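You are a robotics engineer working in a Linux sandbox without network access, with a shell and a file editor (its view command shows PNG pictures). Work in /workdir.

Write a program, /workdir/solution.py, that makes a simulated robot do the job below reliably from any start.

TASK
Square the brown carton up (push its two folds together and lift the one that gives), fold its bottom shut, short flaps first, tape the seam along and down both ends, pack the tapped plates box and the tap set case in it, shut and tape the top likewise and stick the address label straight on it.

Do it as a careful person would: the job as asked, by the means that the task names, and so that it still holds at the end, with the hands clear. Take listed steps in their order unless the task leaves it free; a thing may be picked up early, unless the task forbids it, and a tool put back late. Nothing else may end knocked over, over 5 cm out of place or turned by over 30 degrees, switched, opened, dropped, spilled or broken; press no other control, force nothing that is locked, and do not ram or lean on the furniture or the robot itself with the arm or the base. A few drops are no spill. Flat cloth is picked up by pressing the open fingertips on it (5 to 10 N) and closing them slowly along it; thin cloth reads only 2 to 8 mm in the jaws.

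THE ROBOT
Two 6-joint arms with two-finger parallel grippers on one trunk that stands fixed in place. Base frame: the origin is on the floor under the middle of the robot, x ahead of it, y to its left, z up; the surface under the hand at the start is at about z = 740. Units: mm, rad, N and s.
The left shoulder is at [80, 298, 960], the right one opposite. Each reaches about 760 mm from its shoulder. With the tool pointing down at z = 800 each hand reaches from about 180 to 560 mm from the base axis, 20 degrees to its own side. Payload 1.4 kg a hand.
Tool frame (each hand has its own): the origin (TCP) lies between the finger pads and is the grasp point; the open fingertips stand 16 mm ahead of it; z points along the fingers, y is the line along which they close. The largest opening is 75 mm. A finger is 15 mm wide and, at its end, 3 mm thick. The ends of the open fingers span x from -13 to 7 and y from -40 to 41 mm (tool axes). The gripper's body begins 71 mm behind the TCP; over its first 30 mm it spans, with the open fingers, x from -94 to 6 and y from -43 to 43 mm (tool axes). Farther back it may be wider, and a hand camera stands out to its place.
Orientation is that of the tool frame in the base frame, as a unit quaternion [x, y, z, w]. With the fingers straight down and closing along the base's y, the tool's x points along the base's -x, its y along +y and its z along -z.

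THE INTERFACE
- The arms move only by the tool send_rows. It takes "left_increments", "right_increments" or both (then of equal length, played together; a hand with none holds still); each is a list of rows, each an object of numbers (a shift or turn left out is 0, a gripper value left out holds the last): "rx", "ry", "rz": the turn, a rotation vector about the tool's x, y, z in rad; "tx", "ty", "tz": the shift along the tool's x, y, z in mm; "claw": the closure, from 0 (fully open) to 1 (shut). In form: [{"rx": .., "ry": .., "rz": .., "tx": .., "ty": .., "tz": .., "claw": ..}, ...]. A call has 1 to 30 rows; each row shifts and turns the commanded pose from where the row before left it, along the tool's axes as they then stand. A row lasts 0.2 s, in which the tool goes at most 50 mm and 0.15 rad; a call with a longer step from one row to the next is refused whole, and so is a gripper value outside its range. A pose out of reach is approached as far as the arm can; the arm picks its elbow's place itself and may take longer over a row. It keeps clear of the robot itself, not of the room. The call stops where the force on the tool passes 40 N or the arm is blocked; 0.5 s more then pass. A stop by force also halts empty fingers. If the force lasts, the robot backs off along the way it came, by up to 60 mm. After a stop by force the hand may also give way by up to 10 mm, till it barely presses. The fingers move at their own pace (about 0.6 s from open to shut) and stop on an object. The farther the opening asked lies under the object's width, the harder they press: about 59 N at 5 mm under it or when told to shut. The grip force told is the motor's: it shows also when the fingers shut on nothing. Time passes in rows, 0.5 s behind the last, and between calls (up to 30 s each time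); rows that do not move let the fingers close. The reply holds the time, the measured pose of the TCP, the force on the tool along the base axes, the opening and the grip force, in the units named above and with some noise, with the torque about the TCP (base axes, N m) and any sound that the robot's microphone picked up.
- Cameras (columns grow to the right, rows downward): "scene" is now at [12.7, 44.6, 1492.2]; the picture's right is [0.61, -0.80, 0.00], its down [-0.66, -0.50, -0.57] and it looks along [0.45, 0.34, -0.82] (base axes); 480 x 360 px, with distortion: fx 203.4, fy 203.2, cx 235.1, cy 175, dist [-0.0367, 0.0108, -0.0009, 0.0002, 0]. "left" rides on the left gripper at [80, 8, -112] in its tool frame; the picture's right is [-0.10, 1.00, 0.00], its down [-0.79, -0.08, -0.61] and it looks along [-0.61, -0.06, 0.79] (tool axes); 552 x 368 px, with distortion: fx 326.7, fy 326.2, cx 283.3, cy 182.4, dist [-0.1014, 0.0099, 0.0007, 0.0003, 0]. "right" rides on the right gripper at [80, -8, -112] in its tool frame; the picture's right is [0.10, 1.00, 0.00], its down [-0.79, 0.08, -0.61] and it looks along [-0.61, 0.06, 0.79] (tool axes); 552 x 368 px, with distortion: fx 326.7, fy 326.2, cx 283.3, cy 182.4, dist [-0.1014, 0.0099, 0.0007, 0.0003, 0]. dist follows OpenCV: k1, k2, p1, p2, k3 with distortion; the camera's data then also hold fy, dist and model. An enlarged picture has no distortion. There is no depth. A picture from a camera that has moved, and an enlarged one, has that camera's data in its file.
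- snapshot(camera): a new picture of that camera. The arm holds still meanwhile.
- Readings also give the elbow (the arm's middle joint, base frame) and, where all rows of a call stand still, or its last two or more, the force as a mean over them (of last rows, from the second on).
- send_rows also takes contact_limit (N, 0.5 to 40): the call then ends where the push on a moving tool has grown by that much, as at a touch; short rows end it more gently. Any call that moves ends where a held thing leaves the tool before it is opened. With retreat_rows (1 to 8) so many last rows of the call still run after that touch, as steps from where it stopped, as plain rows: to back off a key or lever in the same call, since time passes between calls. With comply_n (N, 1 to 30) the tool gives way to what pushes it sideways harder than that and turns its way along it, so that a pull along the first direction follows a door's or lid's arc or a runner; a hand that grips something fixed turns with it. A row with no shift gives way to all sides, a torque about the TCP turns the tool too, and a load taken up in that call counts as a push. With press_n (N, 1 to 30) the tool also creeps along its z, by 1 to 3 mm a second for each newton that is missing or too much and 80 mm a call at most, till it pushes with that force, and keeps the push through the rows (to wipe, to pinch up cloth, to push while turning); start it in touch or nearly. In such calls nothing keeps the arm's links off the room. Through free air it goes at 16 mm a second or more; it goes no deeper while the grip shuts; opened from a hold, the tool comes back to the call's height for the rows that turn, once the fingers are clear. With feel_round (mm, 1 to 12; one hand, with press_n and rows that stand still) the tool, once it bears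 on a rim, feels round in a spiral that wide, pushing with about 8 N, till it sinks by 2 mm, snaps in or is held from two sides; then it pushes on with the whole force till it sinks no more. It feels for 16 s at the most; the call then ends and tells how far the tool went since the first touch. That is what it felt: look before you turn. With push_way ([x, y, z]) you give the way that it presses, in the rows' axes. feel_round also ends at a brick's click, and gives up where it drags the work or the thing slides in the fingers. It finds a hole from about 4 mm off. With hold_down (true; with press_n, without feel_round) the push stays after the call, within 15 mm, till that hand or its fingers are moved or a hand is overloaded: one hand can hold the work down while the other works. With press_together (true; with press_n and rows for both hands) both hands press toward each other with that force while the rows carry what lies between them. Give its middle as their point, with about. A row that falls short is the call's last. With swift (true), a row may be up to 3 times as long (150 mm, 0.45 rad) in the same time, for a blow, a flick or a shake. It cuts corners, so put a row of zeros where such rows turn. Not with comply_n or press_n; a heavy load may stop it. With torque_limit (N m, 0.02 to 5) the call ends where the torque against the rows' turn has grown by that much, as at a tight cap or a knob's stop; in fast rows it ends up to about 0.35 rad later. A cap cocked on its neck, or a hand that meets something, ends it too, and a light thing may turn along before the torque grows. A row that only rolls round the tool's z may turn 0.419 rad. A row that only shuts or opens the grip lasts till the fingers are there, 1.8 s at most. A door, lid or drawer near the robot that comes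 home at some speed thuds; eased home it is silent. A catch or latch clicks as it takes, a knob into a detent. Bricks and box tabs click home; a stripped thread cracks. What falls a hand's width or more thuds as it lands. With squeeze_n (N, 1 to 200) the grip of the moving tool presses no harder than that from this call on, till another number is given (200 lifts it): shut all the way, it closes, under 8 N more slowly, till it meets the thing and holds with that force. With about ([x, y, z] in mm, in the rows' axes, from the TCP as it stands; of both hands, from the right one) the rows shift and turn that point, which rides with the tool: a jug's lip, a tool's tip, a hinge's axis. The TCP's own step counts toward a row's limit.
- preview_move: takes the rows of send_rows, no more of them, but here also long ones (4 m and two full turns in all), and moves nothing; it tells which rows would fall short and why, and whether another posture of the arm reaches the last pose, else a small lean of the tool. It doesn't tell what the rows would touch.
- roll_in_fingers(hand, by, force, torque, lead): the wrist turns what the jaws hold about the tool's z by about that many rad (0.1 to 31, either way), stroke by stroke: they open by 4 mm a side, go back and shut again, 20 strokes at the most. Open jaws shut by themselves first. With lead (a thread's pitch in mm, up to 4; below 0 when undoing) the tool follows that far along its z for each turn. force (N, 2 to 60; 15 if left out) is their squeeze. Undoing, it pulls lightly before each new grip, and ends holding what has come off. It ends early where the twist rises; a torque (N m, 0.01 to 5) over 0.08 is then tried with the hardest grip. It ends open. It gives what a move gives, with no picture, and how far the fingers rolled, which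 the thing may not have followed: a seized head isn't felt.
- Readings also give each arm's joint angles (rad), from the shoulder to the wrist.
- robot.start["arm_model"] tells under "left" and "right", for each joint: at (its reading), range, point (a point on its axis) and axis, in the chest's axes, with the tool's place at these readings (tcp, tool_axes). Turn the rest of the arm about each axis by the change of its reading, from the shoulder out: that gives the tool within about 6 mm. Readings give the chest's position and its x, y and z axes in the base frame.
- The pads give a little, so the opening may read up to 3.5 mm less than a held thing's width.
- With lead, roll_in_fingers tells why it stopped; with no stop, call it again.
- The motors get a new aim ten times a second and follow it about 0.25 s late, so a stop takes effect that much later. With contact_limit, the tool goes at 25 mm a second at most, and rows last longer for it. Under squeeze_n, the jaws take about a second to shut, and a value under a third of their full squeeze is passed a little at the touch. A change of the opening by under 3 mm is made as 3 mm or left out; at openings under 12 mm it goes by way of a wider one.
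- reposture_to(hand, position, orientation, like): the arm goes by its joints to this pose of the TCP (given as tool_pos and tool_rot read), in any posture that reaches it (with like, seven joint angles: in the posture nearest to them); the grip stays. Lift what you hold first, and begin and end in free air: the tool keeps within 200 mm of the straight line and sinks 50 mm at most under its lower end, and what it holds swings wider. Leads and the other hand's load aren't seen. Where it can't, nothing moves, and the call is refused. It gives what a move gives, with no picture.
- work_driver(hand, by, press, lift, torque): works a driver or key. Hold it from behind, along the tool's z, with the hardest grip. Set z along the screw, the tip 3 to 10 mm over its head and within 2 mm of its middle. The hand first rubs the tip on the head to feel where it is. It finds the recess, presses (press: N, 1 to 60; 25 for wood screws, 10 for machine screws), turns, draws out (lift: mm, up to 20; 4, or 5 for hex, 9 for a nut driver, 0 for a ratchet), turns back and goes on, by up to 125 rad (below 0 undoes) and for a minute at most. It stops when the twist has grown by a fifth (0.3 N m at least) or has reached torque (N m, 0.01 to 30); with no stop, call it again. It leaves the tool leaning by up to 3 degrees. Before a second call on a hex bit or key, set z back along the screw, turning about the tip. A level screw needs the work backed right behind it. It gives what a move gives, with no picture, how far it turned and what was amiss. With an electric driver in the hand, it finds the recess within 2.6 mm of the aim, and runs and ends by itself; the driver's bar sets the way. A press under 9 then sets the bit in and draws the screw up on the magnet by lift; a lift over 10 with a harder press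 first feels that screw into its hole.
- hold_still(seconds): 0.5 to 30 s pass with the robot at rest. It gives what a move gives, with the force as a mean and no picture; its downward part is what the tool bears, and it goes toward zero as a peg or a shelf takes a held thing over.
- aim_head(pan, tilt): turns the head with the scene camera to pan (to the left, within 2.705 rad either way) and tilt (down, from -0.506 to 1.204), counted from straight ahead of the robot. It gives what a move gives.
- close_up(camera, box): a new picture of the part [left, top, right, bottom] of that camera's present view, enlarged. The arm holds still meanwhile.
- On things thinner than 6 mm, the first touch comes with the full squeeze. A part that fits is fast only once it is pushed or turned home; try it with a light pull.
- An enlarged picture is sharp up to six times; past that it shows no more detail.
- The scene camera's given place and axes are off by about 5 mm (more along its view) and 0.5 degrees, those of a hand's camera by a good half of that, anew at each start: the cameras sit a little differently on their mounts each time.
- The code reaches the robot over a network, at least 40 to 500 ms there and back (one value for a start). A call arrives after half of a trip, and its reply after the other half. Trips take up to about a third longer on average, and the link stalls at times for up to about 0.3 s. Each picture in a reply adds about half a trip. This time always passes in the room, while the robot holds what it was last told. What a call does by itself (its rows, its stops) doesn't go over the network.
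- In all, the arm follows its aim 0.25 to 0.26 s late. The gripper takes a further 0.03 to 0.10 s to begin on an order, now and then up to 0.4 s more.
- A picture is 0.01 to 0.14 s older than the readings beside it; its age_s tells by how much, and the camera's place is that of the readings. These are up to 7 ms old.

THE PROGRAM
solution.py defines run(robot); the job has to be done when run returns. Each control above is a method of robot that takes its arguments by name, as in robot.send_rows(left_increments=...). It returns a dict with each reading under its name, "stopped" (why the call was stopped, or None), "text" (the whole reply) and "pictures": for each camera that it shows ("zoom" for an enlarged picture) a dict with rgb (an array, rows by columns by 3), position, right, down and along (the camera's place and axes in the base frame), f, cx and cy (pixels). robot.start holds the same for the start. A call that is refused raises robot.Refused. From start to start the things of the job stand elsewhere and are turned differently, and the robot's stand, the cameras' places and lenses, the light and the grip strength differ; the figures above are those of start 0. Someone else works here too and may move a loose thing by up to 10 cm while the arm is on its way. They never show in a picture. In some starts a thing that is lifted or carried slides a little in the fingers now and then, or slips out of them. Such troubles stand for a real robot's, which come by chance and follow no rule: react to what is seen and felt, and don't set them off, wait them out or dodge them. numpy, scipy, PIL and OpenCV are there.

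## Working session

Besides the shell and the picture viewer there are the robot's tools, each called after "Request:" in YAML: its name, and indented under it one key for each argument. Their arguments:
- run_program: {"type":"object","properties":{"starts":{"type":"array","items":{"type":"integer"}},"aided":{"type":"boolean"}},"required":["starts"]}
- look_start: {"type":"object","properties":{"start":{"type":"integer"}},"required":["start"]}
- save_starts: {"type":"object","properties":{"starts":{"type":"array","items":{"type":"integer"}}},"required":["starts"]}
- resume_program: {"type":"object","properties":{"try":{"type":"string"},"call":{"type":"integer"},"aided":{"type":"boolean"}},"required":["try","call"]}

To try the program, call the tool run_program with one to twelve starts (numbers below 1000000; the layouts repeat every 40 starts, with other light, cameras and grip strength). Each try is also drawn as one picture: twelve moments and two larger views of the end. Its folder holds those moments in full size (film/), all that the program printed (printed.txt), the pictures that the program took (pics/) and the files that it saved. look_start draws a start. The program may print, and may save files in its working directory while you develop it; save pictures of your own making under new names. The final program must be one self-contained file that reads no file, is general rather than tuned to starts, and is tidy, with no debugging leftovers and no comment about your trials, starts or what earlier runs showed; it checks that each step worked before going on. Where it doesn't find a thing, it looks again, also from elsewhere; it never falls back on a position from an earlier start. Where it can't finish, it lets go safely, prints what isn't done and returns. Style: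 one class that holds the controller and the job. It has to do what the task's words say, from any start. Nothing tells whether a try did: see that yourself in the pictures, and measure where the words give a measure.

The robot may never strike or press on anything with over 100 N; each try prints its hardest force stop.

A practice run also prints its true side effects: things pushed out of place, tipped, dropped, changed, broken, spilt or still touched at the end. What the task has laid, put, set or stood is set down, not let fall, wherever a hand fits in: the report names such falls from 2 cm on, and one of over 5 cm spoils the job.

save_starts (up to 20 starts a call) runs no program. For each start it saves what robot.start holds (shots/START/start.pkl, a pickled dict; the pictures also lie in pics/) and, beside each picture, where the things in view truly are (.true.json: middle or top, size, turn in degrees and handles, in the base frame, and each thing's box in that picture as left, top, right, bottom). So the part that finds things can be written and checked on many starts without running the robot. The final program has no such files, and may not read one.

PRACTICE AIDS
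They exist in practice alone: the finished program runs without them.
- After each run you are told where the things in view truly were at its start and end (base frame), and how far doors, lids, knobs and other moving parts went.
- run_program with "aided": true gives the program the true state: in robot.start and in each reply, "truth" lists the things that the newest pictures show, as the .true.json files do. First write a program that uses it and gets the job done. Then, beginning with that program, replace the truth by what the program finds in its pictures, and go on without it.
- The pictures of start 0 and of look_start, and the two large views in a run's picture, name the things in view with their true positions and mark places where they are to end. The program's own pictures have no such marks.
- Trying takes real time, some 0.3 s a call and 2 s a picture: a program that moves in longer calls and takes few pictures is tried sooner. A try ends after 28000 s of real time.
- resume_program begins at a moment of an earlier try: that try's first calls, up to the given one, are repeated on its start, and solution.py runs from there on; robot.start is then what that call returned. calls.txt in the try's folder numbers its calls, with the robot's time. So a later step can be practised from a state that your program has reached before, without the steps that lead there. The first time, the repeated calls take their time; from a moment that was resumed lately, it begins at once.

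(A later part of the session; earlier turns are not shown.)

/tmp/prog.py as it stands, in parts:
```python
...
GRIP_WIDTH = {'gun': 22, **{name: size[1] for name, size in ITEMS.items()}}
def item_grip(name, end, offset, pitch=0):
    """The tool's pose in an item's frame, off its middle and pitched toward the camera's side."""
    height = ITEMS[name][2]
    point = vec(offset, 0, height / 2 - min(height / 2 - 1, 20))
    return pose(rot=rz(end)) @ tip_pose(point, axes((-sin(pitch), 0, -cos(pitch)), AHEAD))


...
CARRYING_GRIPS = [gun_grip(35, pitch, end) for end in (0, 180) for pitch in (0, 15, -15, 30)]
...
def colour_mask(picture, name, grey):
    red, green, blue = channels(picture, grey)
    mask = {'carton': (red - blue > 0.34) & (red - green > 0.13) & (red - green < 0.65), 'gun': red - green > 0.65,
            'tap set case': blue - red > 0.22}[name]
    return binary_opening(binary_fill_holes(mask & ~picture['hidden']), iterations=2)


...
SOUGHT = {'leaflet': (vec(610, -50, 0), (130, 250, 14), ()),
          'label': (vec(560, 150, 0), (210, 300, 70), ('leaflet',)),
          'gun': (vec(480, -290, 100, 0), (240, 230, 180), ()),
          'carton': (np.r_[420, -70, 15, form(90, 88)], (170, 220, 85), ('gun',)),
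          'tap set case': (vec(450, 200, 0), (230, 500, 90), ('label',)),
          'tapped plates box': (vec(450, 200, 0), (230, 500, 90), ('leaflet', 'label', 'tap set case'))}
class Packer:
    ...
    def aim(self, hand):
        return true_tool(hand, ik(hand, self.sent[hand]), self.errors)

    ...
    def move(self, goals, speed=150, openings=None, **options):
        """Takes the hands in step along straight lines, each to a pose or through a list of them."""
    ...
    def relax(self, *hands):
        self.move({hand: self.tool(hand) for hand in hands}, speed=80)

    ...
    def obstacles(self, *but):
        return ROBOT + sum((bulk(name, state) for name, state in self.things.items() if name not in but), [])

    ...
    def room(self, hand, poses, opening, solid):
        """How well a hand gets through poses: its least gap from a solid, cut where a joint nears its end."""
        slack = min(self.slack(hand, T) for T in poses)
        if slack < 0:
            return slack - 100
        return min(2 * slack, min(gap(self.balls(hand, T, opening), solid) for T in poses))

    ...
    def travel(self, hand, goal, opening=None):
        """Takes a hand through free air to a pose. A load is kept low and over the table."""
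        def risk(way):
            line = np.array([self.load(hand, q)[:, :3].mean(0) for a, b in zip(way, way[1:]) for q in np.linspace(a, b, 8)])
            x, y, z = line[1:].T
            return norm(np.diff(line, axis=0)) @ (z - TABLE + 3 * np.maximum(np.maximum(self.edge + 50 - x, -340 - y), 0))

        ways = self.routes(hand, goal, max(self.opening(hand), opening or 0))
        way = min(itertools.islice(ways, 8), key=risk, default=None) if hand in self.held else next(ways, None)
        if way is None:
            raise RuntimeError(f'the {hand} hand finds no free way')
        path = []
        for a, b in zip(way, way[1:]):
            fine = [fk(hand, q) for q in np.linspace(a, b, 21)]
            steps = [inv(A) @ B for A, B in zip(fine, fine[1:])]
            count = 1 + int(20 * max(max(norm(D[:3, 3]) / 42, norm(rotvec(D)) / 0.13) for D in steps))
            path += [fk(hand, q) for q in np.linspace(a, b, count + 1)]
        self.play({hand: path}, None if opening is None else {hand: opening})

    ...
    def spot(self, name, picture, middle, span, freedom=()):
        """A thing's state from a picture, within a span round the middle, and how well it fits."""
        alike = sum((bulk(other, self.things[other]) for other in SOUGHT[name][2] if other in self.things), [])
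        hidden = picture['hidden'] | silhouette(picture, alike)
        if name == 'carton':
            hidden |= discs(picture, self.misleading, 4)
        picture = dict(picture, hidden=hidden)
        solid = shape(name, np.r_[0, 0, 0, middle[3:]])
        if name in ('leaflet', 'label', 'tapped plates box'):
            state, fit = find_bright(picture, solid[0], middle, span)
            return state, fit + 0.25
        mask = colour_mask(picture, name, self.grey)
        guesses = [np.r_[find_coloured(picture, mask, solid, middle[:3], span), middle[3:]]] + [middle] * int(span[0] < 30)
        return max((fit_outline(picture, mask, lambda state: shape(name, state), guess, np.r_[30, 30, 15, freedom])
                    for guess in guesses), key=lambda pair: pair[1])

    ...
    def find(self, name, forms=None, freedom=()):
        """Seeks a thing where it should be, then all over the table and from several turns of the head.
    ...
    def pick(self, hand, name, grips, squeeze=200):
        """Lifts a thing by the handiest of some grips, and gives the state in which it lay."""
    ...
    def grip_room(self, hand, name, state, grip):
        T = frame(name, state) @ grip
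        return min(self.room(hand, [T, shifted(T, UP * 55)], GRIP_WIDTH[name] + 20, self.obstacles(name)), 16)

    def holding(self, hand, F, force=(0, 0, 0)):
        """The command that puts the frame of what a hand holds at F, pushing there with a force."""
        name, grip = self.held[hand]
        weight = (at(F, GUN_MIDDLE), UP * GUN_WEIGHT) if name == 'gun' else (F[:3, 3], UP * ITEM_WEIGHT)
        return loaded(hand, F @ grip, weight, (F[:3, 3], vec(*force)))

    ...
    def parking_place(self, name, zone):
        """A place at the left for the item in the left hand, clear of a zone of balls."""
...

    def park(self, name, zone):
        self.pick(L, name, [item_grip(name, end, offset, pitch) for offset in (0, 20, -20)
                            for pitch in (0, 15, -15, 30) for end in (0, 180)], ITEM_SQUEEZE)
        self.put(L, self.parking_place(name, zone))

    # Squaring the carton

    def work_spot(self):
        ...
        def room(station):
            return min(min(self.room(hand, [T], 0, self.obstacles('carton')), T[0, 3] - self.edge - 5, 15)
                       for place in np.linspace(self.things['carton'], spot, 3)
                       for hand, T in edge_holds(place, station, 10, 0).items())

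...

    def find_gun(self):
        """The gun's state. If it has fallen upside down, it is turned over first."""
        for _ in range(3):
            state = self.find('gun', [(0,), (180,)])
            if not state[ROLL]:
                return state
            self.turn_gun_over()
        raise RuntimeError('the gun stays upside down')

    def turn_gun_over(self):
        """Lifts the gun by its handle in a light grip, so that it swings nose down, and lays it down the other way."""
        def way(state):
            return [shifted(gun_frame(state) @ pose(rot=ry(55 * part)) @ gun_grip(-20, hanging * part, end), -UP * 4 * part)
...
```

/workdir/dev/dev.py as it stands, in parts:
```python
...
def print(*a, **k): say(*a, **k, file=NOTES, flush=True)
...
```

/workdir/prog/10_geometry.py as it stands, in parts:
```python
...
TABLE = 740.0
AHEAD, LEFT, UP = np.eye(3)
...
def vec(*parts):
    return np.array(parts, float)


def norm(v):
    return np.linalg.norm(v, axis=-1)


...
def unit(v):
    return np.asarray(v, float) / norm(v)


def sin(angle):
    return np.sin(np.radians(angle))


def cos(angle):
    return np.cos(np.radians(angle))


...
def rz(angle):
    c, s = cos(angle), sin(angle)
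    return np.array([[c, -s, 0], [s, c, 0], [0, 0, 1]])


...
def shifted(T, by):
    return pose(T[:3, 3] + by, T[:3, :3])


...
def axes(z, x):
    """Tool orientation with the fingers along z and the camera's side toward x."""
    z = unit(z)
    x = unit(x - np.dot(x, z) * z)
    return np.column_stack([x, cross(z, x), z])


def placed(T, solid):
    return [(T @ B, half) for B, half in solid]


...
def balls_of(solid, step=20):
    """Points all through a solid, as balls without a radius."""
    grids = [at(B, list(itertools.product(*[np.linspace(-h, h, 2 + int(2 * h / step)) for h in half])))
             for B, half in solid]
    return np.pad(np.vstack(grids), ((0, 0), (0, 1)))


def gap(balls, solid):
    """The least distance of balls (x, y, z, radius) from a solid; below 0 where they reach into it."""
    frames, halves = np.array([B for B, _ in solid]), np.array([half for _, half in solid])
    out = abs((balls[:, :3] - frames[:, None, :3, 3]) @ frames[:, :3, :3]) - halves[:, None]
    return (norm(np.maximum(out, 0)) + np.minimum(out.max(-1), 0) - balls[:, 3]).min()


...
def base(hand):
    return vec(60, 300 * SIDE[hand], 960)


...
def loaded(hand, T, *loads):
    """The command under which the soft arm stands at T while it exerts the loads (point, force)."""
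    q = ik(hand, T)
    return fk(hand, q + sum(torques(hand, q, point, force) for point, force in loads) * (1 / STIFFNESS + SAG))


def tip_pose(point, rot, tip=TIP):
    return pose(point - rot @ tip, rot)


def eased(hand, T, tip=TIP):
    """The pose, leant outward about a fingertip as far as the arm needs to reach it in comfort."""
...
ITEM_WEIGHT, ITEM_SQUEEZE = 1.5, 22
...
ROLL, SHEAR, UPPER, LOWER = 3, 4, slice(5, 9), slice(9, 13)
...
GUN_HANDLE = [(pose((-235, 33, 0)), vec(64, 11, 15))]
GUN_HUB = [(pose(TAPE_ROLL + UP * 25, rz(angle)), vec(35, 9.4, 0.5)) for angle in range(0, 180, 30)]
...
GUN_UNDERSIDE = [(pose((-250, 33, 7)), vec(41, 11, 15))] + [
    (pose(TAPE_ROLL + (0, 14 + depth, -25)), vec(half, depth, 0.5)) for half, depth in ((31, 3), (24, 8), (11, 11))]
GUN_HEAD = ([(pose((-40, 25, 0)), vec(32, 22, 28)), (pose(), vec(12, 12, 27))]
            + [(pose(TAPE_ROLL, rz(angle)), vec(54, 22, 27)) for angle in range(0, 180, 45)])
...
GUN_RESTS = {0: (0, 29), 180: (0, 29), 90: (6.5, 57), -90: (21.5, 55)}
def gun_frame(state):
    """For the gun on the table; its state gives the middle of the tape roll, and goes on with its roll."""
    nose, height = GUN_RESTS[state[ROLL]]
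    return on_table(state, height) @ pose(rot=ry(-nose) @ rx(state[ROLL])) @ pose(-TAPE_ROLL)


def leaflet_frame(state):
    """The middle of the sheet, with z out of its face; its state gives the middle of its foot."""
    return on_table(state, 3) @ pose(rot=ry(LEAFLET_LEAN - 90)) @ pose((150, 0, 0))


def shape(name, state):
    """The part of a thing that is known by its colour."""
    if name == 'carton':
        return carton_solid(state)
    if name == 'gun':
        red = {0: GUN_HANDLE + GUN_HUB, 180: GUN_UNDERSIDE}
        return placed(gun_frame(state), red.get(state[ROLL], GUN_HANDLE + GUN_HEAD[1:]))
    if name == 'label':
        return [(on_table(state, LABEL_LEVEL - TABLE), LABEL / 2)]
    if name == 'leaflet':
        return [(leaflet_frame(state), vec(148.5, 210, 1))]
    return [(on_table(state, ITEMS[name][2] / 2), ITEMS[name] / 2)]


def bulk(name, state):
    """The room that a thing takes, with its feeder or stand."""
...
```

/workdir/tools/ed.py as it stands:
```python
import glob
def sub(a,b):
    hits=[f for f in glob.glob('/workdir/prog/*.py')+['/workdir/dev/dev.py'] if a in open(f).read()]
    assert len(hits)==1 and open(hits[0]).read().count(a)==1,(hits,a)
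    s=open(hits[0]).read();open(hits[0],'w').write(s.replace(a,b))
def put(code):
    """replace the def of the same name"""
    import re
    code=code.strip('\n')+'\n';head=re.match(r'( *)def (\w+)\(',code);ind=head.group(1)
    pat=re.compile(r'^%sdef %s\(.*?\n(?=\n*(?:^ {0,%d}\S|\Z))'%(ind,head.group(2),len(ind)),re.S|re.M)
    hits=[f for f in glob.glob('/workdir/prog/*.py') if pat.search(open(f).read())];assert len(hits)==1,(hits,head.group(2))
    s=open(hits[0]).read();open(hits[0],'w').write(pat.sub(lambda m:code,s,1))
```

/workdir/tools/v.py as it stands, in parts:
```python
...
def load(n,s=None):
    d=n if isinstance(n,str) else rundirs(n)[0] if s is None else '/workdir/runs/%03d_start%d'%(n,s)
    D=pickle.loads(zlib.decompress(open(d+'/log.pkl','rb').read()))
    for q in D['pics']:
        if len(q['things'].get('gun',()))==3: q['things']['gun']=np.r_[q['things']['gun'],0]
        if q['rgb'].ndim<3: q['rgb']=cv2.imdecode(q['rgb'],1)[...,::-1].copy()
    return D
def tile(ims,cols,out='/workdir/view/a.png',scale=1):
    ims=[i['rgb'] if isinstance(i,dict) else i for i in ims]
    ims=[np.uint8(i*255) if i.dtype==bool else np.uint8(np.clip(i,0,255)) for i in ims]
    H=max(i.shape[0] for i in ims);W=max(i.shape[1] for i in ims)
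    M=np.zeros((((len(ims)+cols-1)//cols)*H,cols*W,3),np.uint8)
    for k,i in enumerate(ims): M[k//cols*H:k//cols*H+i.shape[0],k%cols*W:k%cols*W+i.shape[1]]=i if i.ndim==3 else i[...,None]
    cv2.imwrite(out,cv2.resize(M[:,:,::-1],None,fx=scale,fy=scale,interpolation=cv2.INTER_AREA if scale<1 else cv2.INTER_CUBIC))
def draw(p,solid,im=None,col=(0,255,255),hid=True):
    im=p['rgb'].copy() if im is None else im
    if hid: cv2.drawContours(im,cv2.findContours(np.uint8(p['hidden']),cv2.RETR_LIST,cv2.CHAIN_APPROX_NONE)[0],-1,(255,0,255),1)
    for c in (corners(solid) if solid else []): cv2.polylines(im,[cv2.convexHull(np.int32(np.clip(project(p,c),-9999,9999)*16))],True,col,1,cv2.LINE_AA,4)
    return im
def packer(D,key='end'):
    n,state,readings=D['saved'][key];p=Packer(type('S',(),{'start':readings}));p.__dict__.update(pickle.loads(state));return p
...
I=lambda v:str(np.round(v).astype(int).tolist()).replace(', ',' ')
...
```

```bash
cd /workdir; cat > /tmp/e.py <<'E'
exec(open('tools/ed.py').read())
sub('''        mask = colour_mask(picture, name, self.grey)
        guesses''','''        mask = colour_mask(picture, name, self.grey)
        if name == 'gun' and on_edge(middle):
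            mask |= colour_mask(picture, 'carton', self.grey)  # the tape is of much the same colour
        guesses''')
sub("""'gun': (vec(480, -290, 100, 0), (240, 230, 180), ()),""","""'gun': (vec(480, -270, 100, 0), (240, 270, 180), ('carton', 'leaflet')),""")
sub('''def leaflet_frame(state):''','''def on_edge(state):
    return abs(state[ROLL]) == 90


def leaflet_frame(state):''')
sub('''        red = {0: GUN_HANDLE + GUN_HUB, 180: GUN_UNDERSIDE}
        return placed(gun_frame(state), red.get(state[ROLL], GUN_HANDLE + GUN_HEAD[1:]))
''','''        red = GUN_UNDERSIDE if state[ROLL] else GUN_HANDLE + GUN_HUB
        return placed(gun_frame(state), GUN_HANDLE + GUN_HEAD[1:] if on_edge(state) else red)
''')
put('''    def find_gun(self):
        """The gun's state. If it has fallen badly, it is first brought to lie in the open, right side up."""
        for _ in range(5):
            state = self.find('gun', [(roll,) for roll in GUN_RESTS])
            if on_edge(state):
                self.drag(R, 'gun', state[2] + vec(1, -1) * state[ROLL])
            elif state[ROLL]:
                self.turn_gun_over()
            elif not self.freed(R, 'gun', CARRYING_GRIPS):
                return state
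        raise RuntimeError('the gun does not come to lie right')
''')
put('''    def park(self, name, zone):
        grips = [item_grip(name, end, offset, pitch) for offset in (0, 20, -20) for pitch in (0, 15, -15, 30) for end in (0, 180)]
        if self.freed(L, name, grips):
            self.find(name)
        self.pick(L, name, grips, ITEM_SQUEEZE)
        self.put(L, self.parking_place(name, zone))
''')
sub('''    def holding(self, hand, F,''','''    def freed(self, hand, name, grips):
        """Whether a thing had too little room for any of some grips, and has been dragged into the open."""
        cramped = max(self.grip_room(hand, name, self.things[name], grip) for grip in grips) < 4
        return cramped and self.drag(hand, name, range(0, 360, 20))

    def drag(self, hand, name, bearings):
        """Draws a thing by shut fingertips on its top along the freest of some bearings, if they get there."""
        def room_along(way):
            x, y, _ = top + way
            return (sum(min(gap(balls + np.r_[way * part, 0], others), 50) for part in (0.2, 0.5, 1))
                    + 3 * min(x - self.edge - 50, y + 420, 0) + min(450 - norm((top + way - base(hand))[:2]), 0))

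        solid, others = bulk(name, self.things[name]), self.obstacles(name)
        balls, middle = balls_of(solid), solid[-1][0][:3, 3]
        top = middle + UP * (middle[2] - TABLE)
        way = max((rz(angle) @ AHEAD * 80 for angle in bearings), key=room_along)
        rots = [axes(rz(toward) @ (sin(lean), 0, -cos(lean)), rz(spin) @ AHEAD)
                for lean in (3, 10, 17) for toward in range(0, 360, 45) for spin in range(60, 301, 30)]
        rooms = [min(self.room(hand, [tip_pose(top + by, rot) for by in (UP * 40, 0, way)], 0, others), 14) for rot in rots]
        if max(rooms) < 0:
            return False
        rot, push = rots[np.argmax(rooms)], unit(way) * 3 - UP * 8
        self.travel(hand, tip_pose(top + UP * 40, rot), 0)
        self.move({hand: [tip_pose(top + UP * 3, rot)]
                   + [loaded(hand, tip_pose(point, rot), (point, push)) for point in (top, top + way)]}, 30)
        self.relax(hand)
        self.move({hand: eased(hand, shifted(self.aim(hand), UP * 50))})
        self.things[name] = self.things[name] + np.pad(way[:2], (0, len(self.things[name]) - 2))
        return True

    def holding(self, hand, F,''')
sub('''[T, shifted(T, UP * 55)], GRIP_WIDTH[name] + 20, self.obstacles(name)), 16)''','''[shifted(T, UP * height) for height in (0, 8, 55)], GRIP_WIDTH[name] + 20,
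                             self.obstacles(name)), 16)''')
sub('''            return norm(np.diff(line, axis=0)) @ (z - TABLE + 3 * np.maximum(np.maximum(self.edge + 50 - x, -340 - y), 0))
''','''            astray = np.maximum.reduce([self.edge + 50 - x, -340 - y, (x - 440) * (y > 50), 0 * x])
            return norm(np.diff(line, axis=0)) @ (z - TABLE + 3 * astray)
''')
sub("A load is kept low and over the table.","A load is kept low and over the free part of the table.")
E
python3 /tmp/e.py; cat > /tmp/a.py <<'E'
exec(open('/workdir/tools/v.py').read())
def test(p,q,show=False):
    middle,span,_=SOUGHT['gun'];o=[];ims=[];t=time.time()
    for roll in GUN_RESTS:
        seen=[p.spot('gun',q,np.r_[middle[:3]+UP*span*s,roll],vec(1,1,.25)*span) for s in(-.75,-.25,.25,.75)]
        st,fit=max(seen,key=lambda s:s[1]);o.append('%s %.2f'%(I(st),fit));ims.append(draw(q,shape('gun',st)))
    print(*o,'%.0fs'%(time.time()-t));return ims
D=load(97,100);p=packer(D)
ims=[]
for q in [q for q in D['pics'] if 380<q['n']<=422 and len(q.get('spots',[]))==8]:
    p.things=q['things'];ims+=test(p,q)[2:]
tile([im[:,:480] for im in ims[:2]+ims[4:]],2)
E
python3 /tmp/a.py
```

```text
[496 -201 -79 0] 0.55 [647 -292 -16 180] 0.51 [395 -169 152 90] 0.66 [394 -170 152 -90] 0.84 3s
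[494 -200 -76 0] 0.53 [647 -292 -16 180] 0.52 [395 -169 152 90] 0.65 [394 -169 152 -90] 0.87 3s
[600 -220 4 0] 0.00 [440 -220 -26 180] 0.00 [254 20 93 90] 0.30 [194 60 -93 -90] 0.34 3s
[488 -204 -90 0] 0.45 [418 -121 142 180] 0.76 [395 -167 152 90] 0.66 [393 -166 152 -90] 0.90 3s
```

View /workdir/view/a.png

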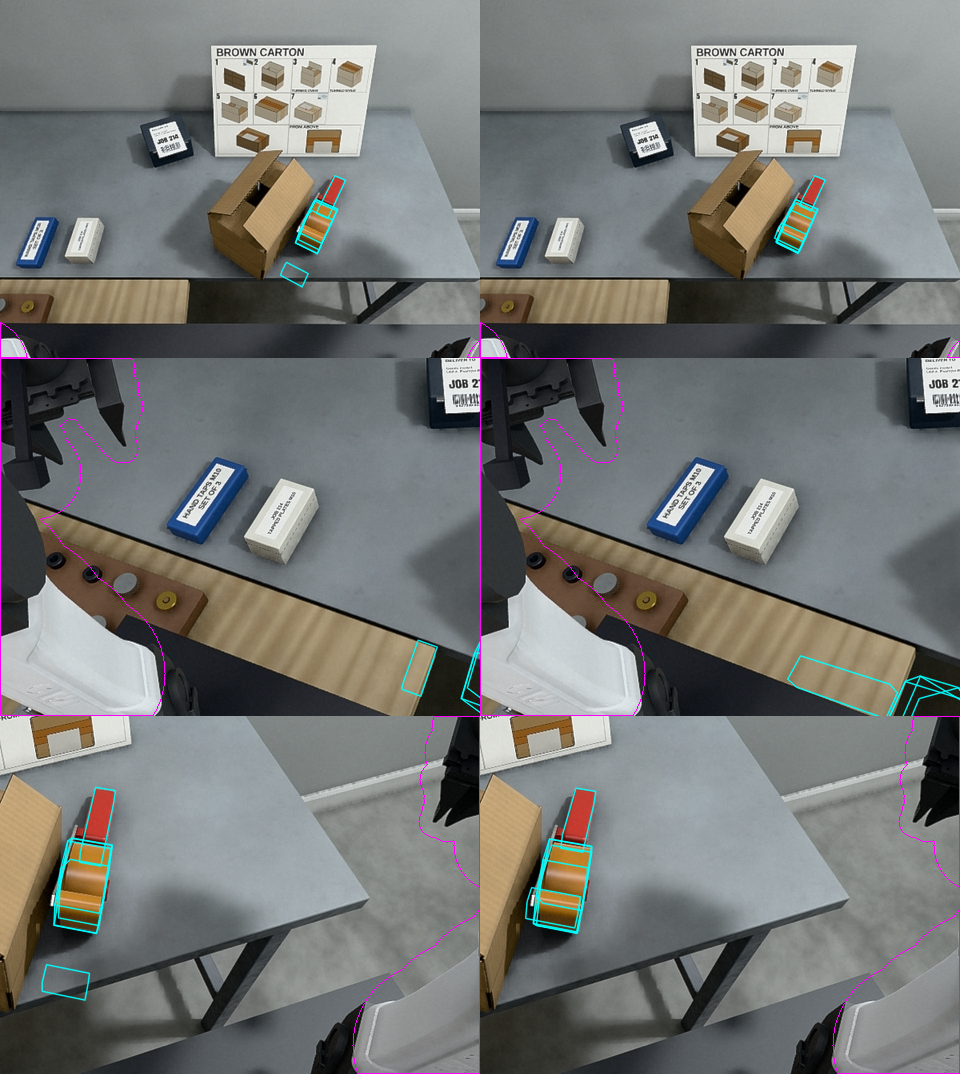

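```bash
cd /workdir && ls && ls prog exp tools && cat build && cat tools/v.py
```

```text
__pycache__
build
dev
exp
mk
pics
prog
runs
shots
show
solution.py
src
start0
tools
view
exp:
d1.py
d2.py
d20.py
d3.py
d4.py
d5.py
drop.py
e1.py
e10.py
e11.py
e12.py
e13.py
e14.py
e15.py
e16.py
e17.py
e18.py
e19.py
e2.py
e20.py
e3.py
e4.py
e5.py
e6.py
e7.py
e8.py
e9.py
gun.py
x.py

prog:
10_geometry.py
15_poses.py
20_vision.py
30_motion.py
40_look.py
50_handling.py
60_carton.py
70_tape.py
80_pack.py
85_label.py
90_job.py

tools:
cal.py
cal2.py
cal3.py
cal4.py
cal5.py
cal6.py
cal7.py
col.py
cr.py
ed.py
fo.py
fr.py
lay.py
lf.py
m.py
mm.py
mock.py
mont.py
off.py
park.py
passes.py
reg.py
reg2.py
slips.py
tile.py
tp.py
u.py
v.py
#!/usr/bin/env python3
"""build [final] | [-r RUN[_startS] KEY] exp files"""
import sys,glob,pickle,zlib,base64,os,py_compile
os.chdir('/workdir');a=sys.argv[1:]
s=''.join(open(f).read() for f in sorted(glob.glob('prog/*.py')))
open('/tmp/prog.py','w').write(s)
if a!=['final']:
    res,off,key=None,0,None
    if a and a[0]=='-r':
        d=glob.glob('runs/%s*'%a[1])[0] if '_' not in a[1] else 'runs/'+a[1]
        D=pickle.loads(zlib.decompress(open(glob.glob(d+'/**/log.pkl',recursive=True)[0],'rb').read()))
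        key=int(a[2]) if a[2].isdigit() else a[2]
        off,state,readings=D['saved'][key];res=base64.b64encode(zlib.compress(pickle.dumps((state,readings)))).decode()
        print('resume',os.path.basename(d),off);a=a[3:]
    s+='\n\nRESUME, OFFSET, FIRST = %r, %d, %r\n'%(res,off,key)+open('dev/dev.py').read()+''.join(open(f).read() for f in a)
open('solution.py','w').write(s);py_compile.compile('solution.py',doraise=True)
import sys,json,pickle,glob,os,zlib,time
exec(compile(''.join(open(f).read() for f in sorted(glob.glob('/workdir/prog/*.py'))),'/tmp/prog.py','exec'))
open('/tmp/prog.py','w').write(''.join(open(f).read() for f in sorted(glob.glob('/workdir/prog/*.py'))))
np.set_printoptions(precision=1,suppress=True,linewidth=200)
def rundirs(n): return sorted(glob.glob('/workdir/runs/%03d_*'%n),key=lambda d:int(d.split('start')[1]))
def load(n,s=None):
    d=n if isinstance(n,str) else rundirs(n)[0] if s is None else '/workdir/runs/%03d_start%d'%(n,s)
    D=pickle.loads(zlib.decompress(open(d+'/log.pkl','rb').read()))
    for q in D['pics']:
        if len(q['things'].get('gun',()))==3: q['things']['gun']=np.r_[q['things']['gun'],0]
        if q['rgb'].ndim<3: q['rgb']=cv2.imdecode(q['rgb'],1)[...,::-1].copy()
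    return D
def tile(ims,cols,out='/workdir/view/a.png',scale=1):
    ims=[i['rgb'] if isinstance(i,dict) else i for i in ims]
    ims=[np.uint8(i*255) if i.dtype==bool else np.uint8(np.clip(i,0,255)) for i in ims]
    H=max(i.shape[0] for i in ims);W=max(i.shape[1] for i in ims)
    M=np.zeros((((len(ims)+cols-1)//cols)*H,cols*W,3),np.uint8)
    for k,i in enumerate(ims): M[k//cols*H:k//cols*H+i.shape[0],k%cols*W:k%cols*W+i.shape[1]]=i if i.ndim==3 else i[...,None]
    cv2.imwrite(out,cv2.resize(M[:,:,::-1],None,fx=scale,fy=scale,interpolation=cv2.INTER_AREA if scale<1 else cv2.INTER_CUBIC))
def draw(p,solid,im=None,col=(0,255,255),hid=True):
    im=p['rgb'].copy() if im is None else im
    if hid: cv2.drawContours(im,cv2.findContours(np.uint8(p['hidden']),cv2.RETR_LIST,cv2.CHAIN_APPROX_NONE)[0],-1,(255,0,255),1)
    for c in (corners(solid) if solid else []): cv2.polylines(im,[cv2.convexHull(np.int32(np.clip(project(p,c),-9999,9999)*16))],True,col,1,cv2.LINE_AA,4)
    return im
def packer(D,key='end'):
    n,state,readings=D['saved'][key];p=Packer(type('S',(),{'start':readings}));p.__dict__.update(pickle.loads(state));return p
def layout(s):
    T={}
    for f in glob.glob('/workdir/shots/%d/pics/*.true.json'%s):
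        for t in json.load(open(f))['things']: T[t['name'].replace('brown carton ','')]=t
    return T
def rect(p,F,hx,hy,s=3,grid=10):
    U,V=np.meshgrid(np.arange(-hx,hx,1/s),np.arange(hy,-hy,-1/s));uv=project(p,at(F,np.stack([U,V,0*U],-1))).astype(np.float32)
    im=cv2.remap(p['rgb'],uv[...,0],uv[...,1],cv2.INTER_CUBIC)
    if grid:
        g=im.copy();g[(hy%grid)*s::grid*s]=g[:,(hx%grid)*s::grid*s]=(0,255,255);g[hy*s]=g[:,hx*s]=(255,0,0);im=cv2.addWeighted(im,.7,g,.3,0)
    return im
def spots(P,cols=4,scale=.6):
    ims=[]
    for q in P:
        im=draw(q,None)
        for name,state,fit,*_ in q.get('spots',[]): draw(q,shape(name,state),im);cv2.putText(im,'%s %.2f'%(q['n'],fit),(5,25),0,.8,(255,0,0),2)
        ims.append(im)
    tile(ims,cols,scale=scale)
def trace(D,who,hands=(L,R),F=np.eye(4),most=14,skip=0):
    n=0
    for i,l in enumerate(D['log']):
        if who in l['who'] and l['control'] in('send_rows','hold_still'):
            n+=1
            if n<=skip: continue
            if n>most+skip: break
            print(i+1+D['offset'],l['who'][-1],*['%s %s d%s F%s o%.0f'%(h[0],at(inv(F)@l['tool'][h],TIP),(at(l['aim'][h],TIP)-at(l['tool'][h],TIP))@F[:3,:3],(vec(*l[h+'_wrist_force'])@F[:3,:3]).round(),l[h+'_opening']) for h in hands])
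def tc(l):
    T={t['name'].replace('brown carton ',''):t for t in l.get('truth') or []}
    w=[abs(T[k]['now']-180*(k[0]=='b')) for k in ('left wall','right wall','back wall') if k in T]
    for a,b in (('left wall','right wall'),('brown carton','back wall')):
        if a in T and b in T: return '%s y%s t%s w%s'%(np.add(T[a]['centre'],T[b]['centre'])/2,'brown carton' in T and wrapped(T['brown carton']['yaw']+90,180),T.get('brown carton',{}).get('tilt'),np.round(w[:1],1))
    return 'w%s'%w[:1]
def trace(D,who,hands=(L,R),F=np.eye(4),most=14,skip=0,since=0):
    n=0
    for i,l in enumerate(D['log']):
        if who in l['who'] and l['control'] in('send_rows','hold_still') and i+1+D['offset']>=since:
            n+=1
            if n<=skip: continue
            if n>most+skip: break
            I=lambda v:str(np.round(v).astype(int).tolist()).replace(', ',' ')
            print(i+1+D['offset'],l['who'][-1],*['%s%s d%s F%s o%.0f'%(h[0],I(at(inv(F)@l['tool'][h],TIP)),I((at(l['aim'][h],TIP)-at(l['tool'][h],TIP))@F[:3,:3]),I(vec(*l[h+'_wrist_force'])@F[:3,:3]),l[h+'_opening']) for h in hands],tc(l))
def taping(D,since=0,most=16):
    n=0;st=None
    for i,l in enumerate(D['log']):
        k=i+1+D['offset']
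        if k<since or 'roll' not in l['who']: continue
        if st is None: st=[q for q in D['pics'] if q['n']<k][-1]['things']['carton'];F=lid(st);print(st[:3])
        G=l['tool'][R]@inv(TAPING_GRIP);A=l['aim'][R]@inv(TAPING_GRIP);I=lambda v:str(np.round(v).astype(int).tolist()).replace(', ',' ')
        T={t['name']:t for t in l.get('truth') or []};g=T.get('red tape gun')
        print(k,'roller',I(at(inv(F),G[:3,3])),'d',I((A-G)[:3,3]@F[:3,:3]),'F',I(vec(*l['right_wrist_force'])@F[:3,:3]),'handle err',g and I((g['handles'][0]-at(G,(-235,33,0)))@F[:3,:3]),l.get('heard') or '',tc(l)[:22])
        n+=1
        if n>=most: break
def lifting(D,most=12):
    for n in [i+1+D['offset'] for i,l in enumerate(D['log']) if 'lift_fold' in l['who'] and 'lift_fold' not in D['log'][i-1]['who']]:
        st=[q for q in D['pics'] if q['n']<n][-1]['things']['carton'];F=on_table(st);o=[]
        for l in D['log'][n-2-D['offset']:][:most+2]:
            if o and 'lift_fold' not in l['who']: break
            o.append('z%.1f F%.0f %s'%(at(inv(F)@l['tool'][R],TIP)[2],norm(vec(*l['right_wrist_force'])),tc(l).split(' ')[-1]))
        print(n,' | '.join(o))
def with_edge(D):
    p=packer(D);n=D['saved'][1][0]
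    if p.misleading is not None: return p
    o=[q for q in D['pics'] if q['n']<=n and D['log'][q['n']-1]['who'][-5:-3]==['survey','overview']][-1];p.edge=table_edge(o)
    table=[(pose((p.edge + 1005, 0, TABLE)), vec(1000, 2000, 0))] + carton_solid(packer(D,1).things['carton'])
    p.misleading=np.r_[p.drawings,np.pad(on_plane(o,np.argwhere(colour_mask(o,'carton',p.grey)&~silhouette(o,table,4))[:,::-1],pose(UP*TABLE)),((0,0),(0,1)))];return p
I=lambda v:str(np.round(v).astype(int).tolist()).replace(', ',' ')
def folds(D,who='crease_short',most=40):
    n=0
    for i,l in enumerate(D['log']):
        if who in l['who'] and l['control'] in('send_rows','hold_still') and ('fold' in l['who'] or l['who'][-2]==who):
            T={t['name'].replace('brown carton ',''):t for t in l.get('truth') or []};M=rz(57);F=pose((405,-35,TABLE),M)
            print(i+1+D['offset'],l['who'][-3][:4],*['%s%s d%s'%(h[0],I(at(inv(F)@l['tool'][h],TIP)),I((at(D['log'][min(i+1,len(D['log'])-1)]['aim'][h],TIP)-at(l['tool'][h],TIP))@M)) for h in SIDE],[round(t['now']) for k,t in T.items() if 'flap' in k and t['now']>3],tc(l)[:20]);n+=1
            if n>=most: break
```

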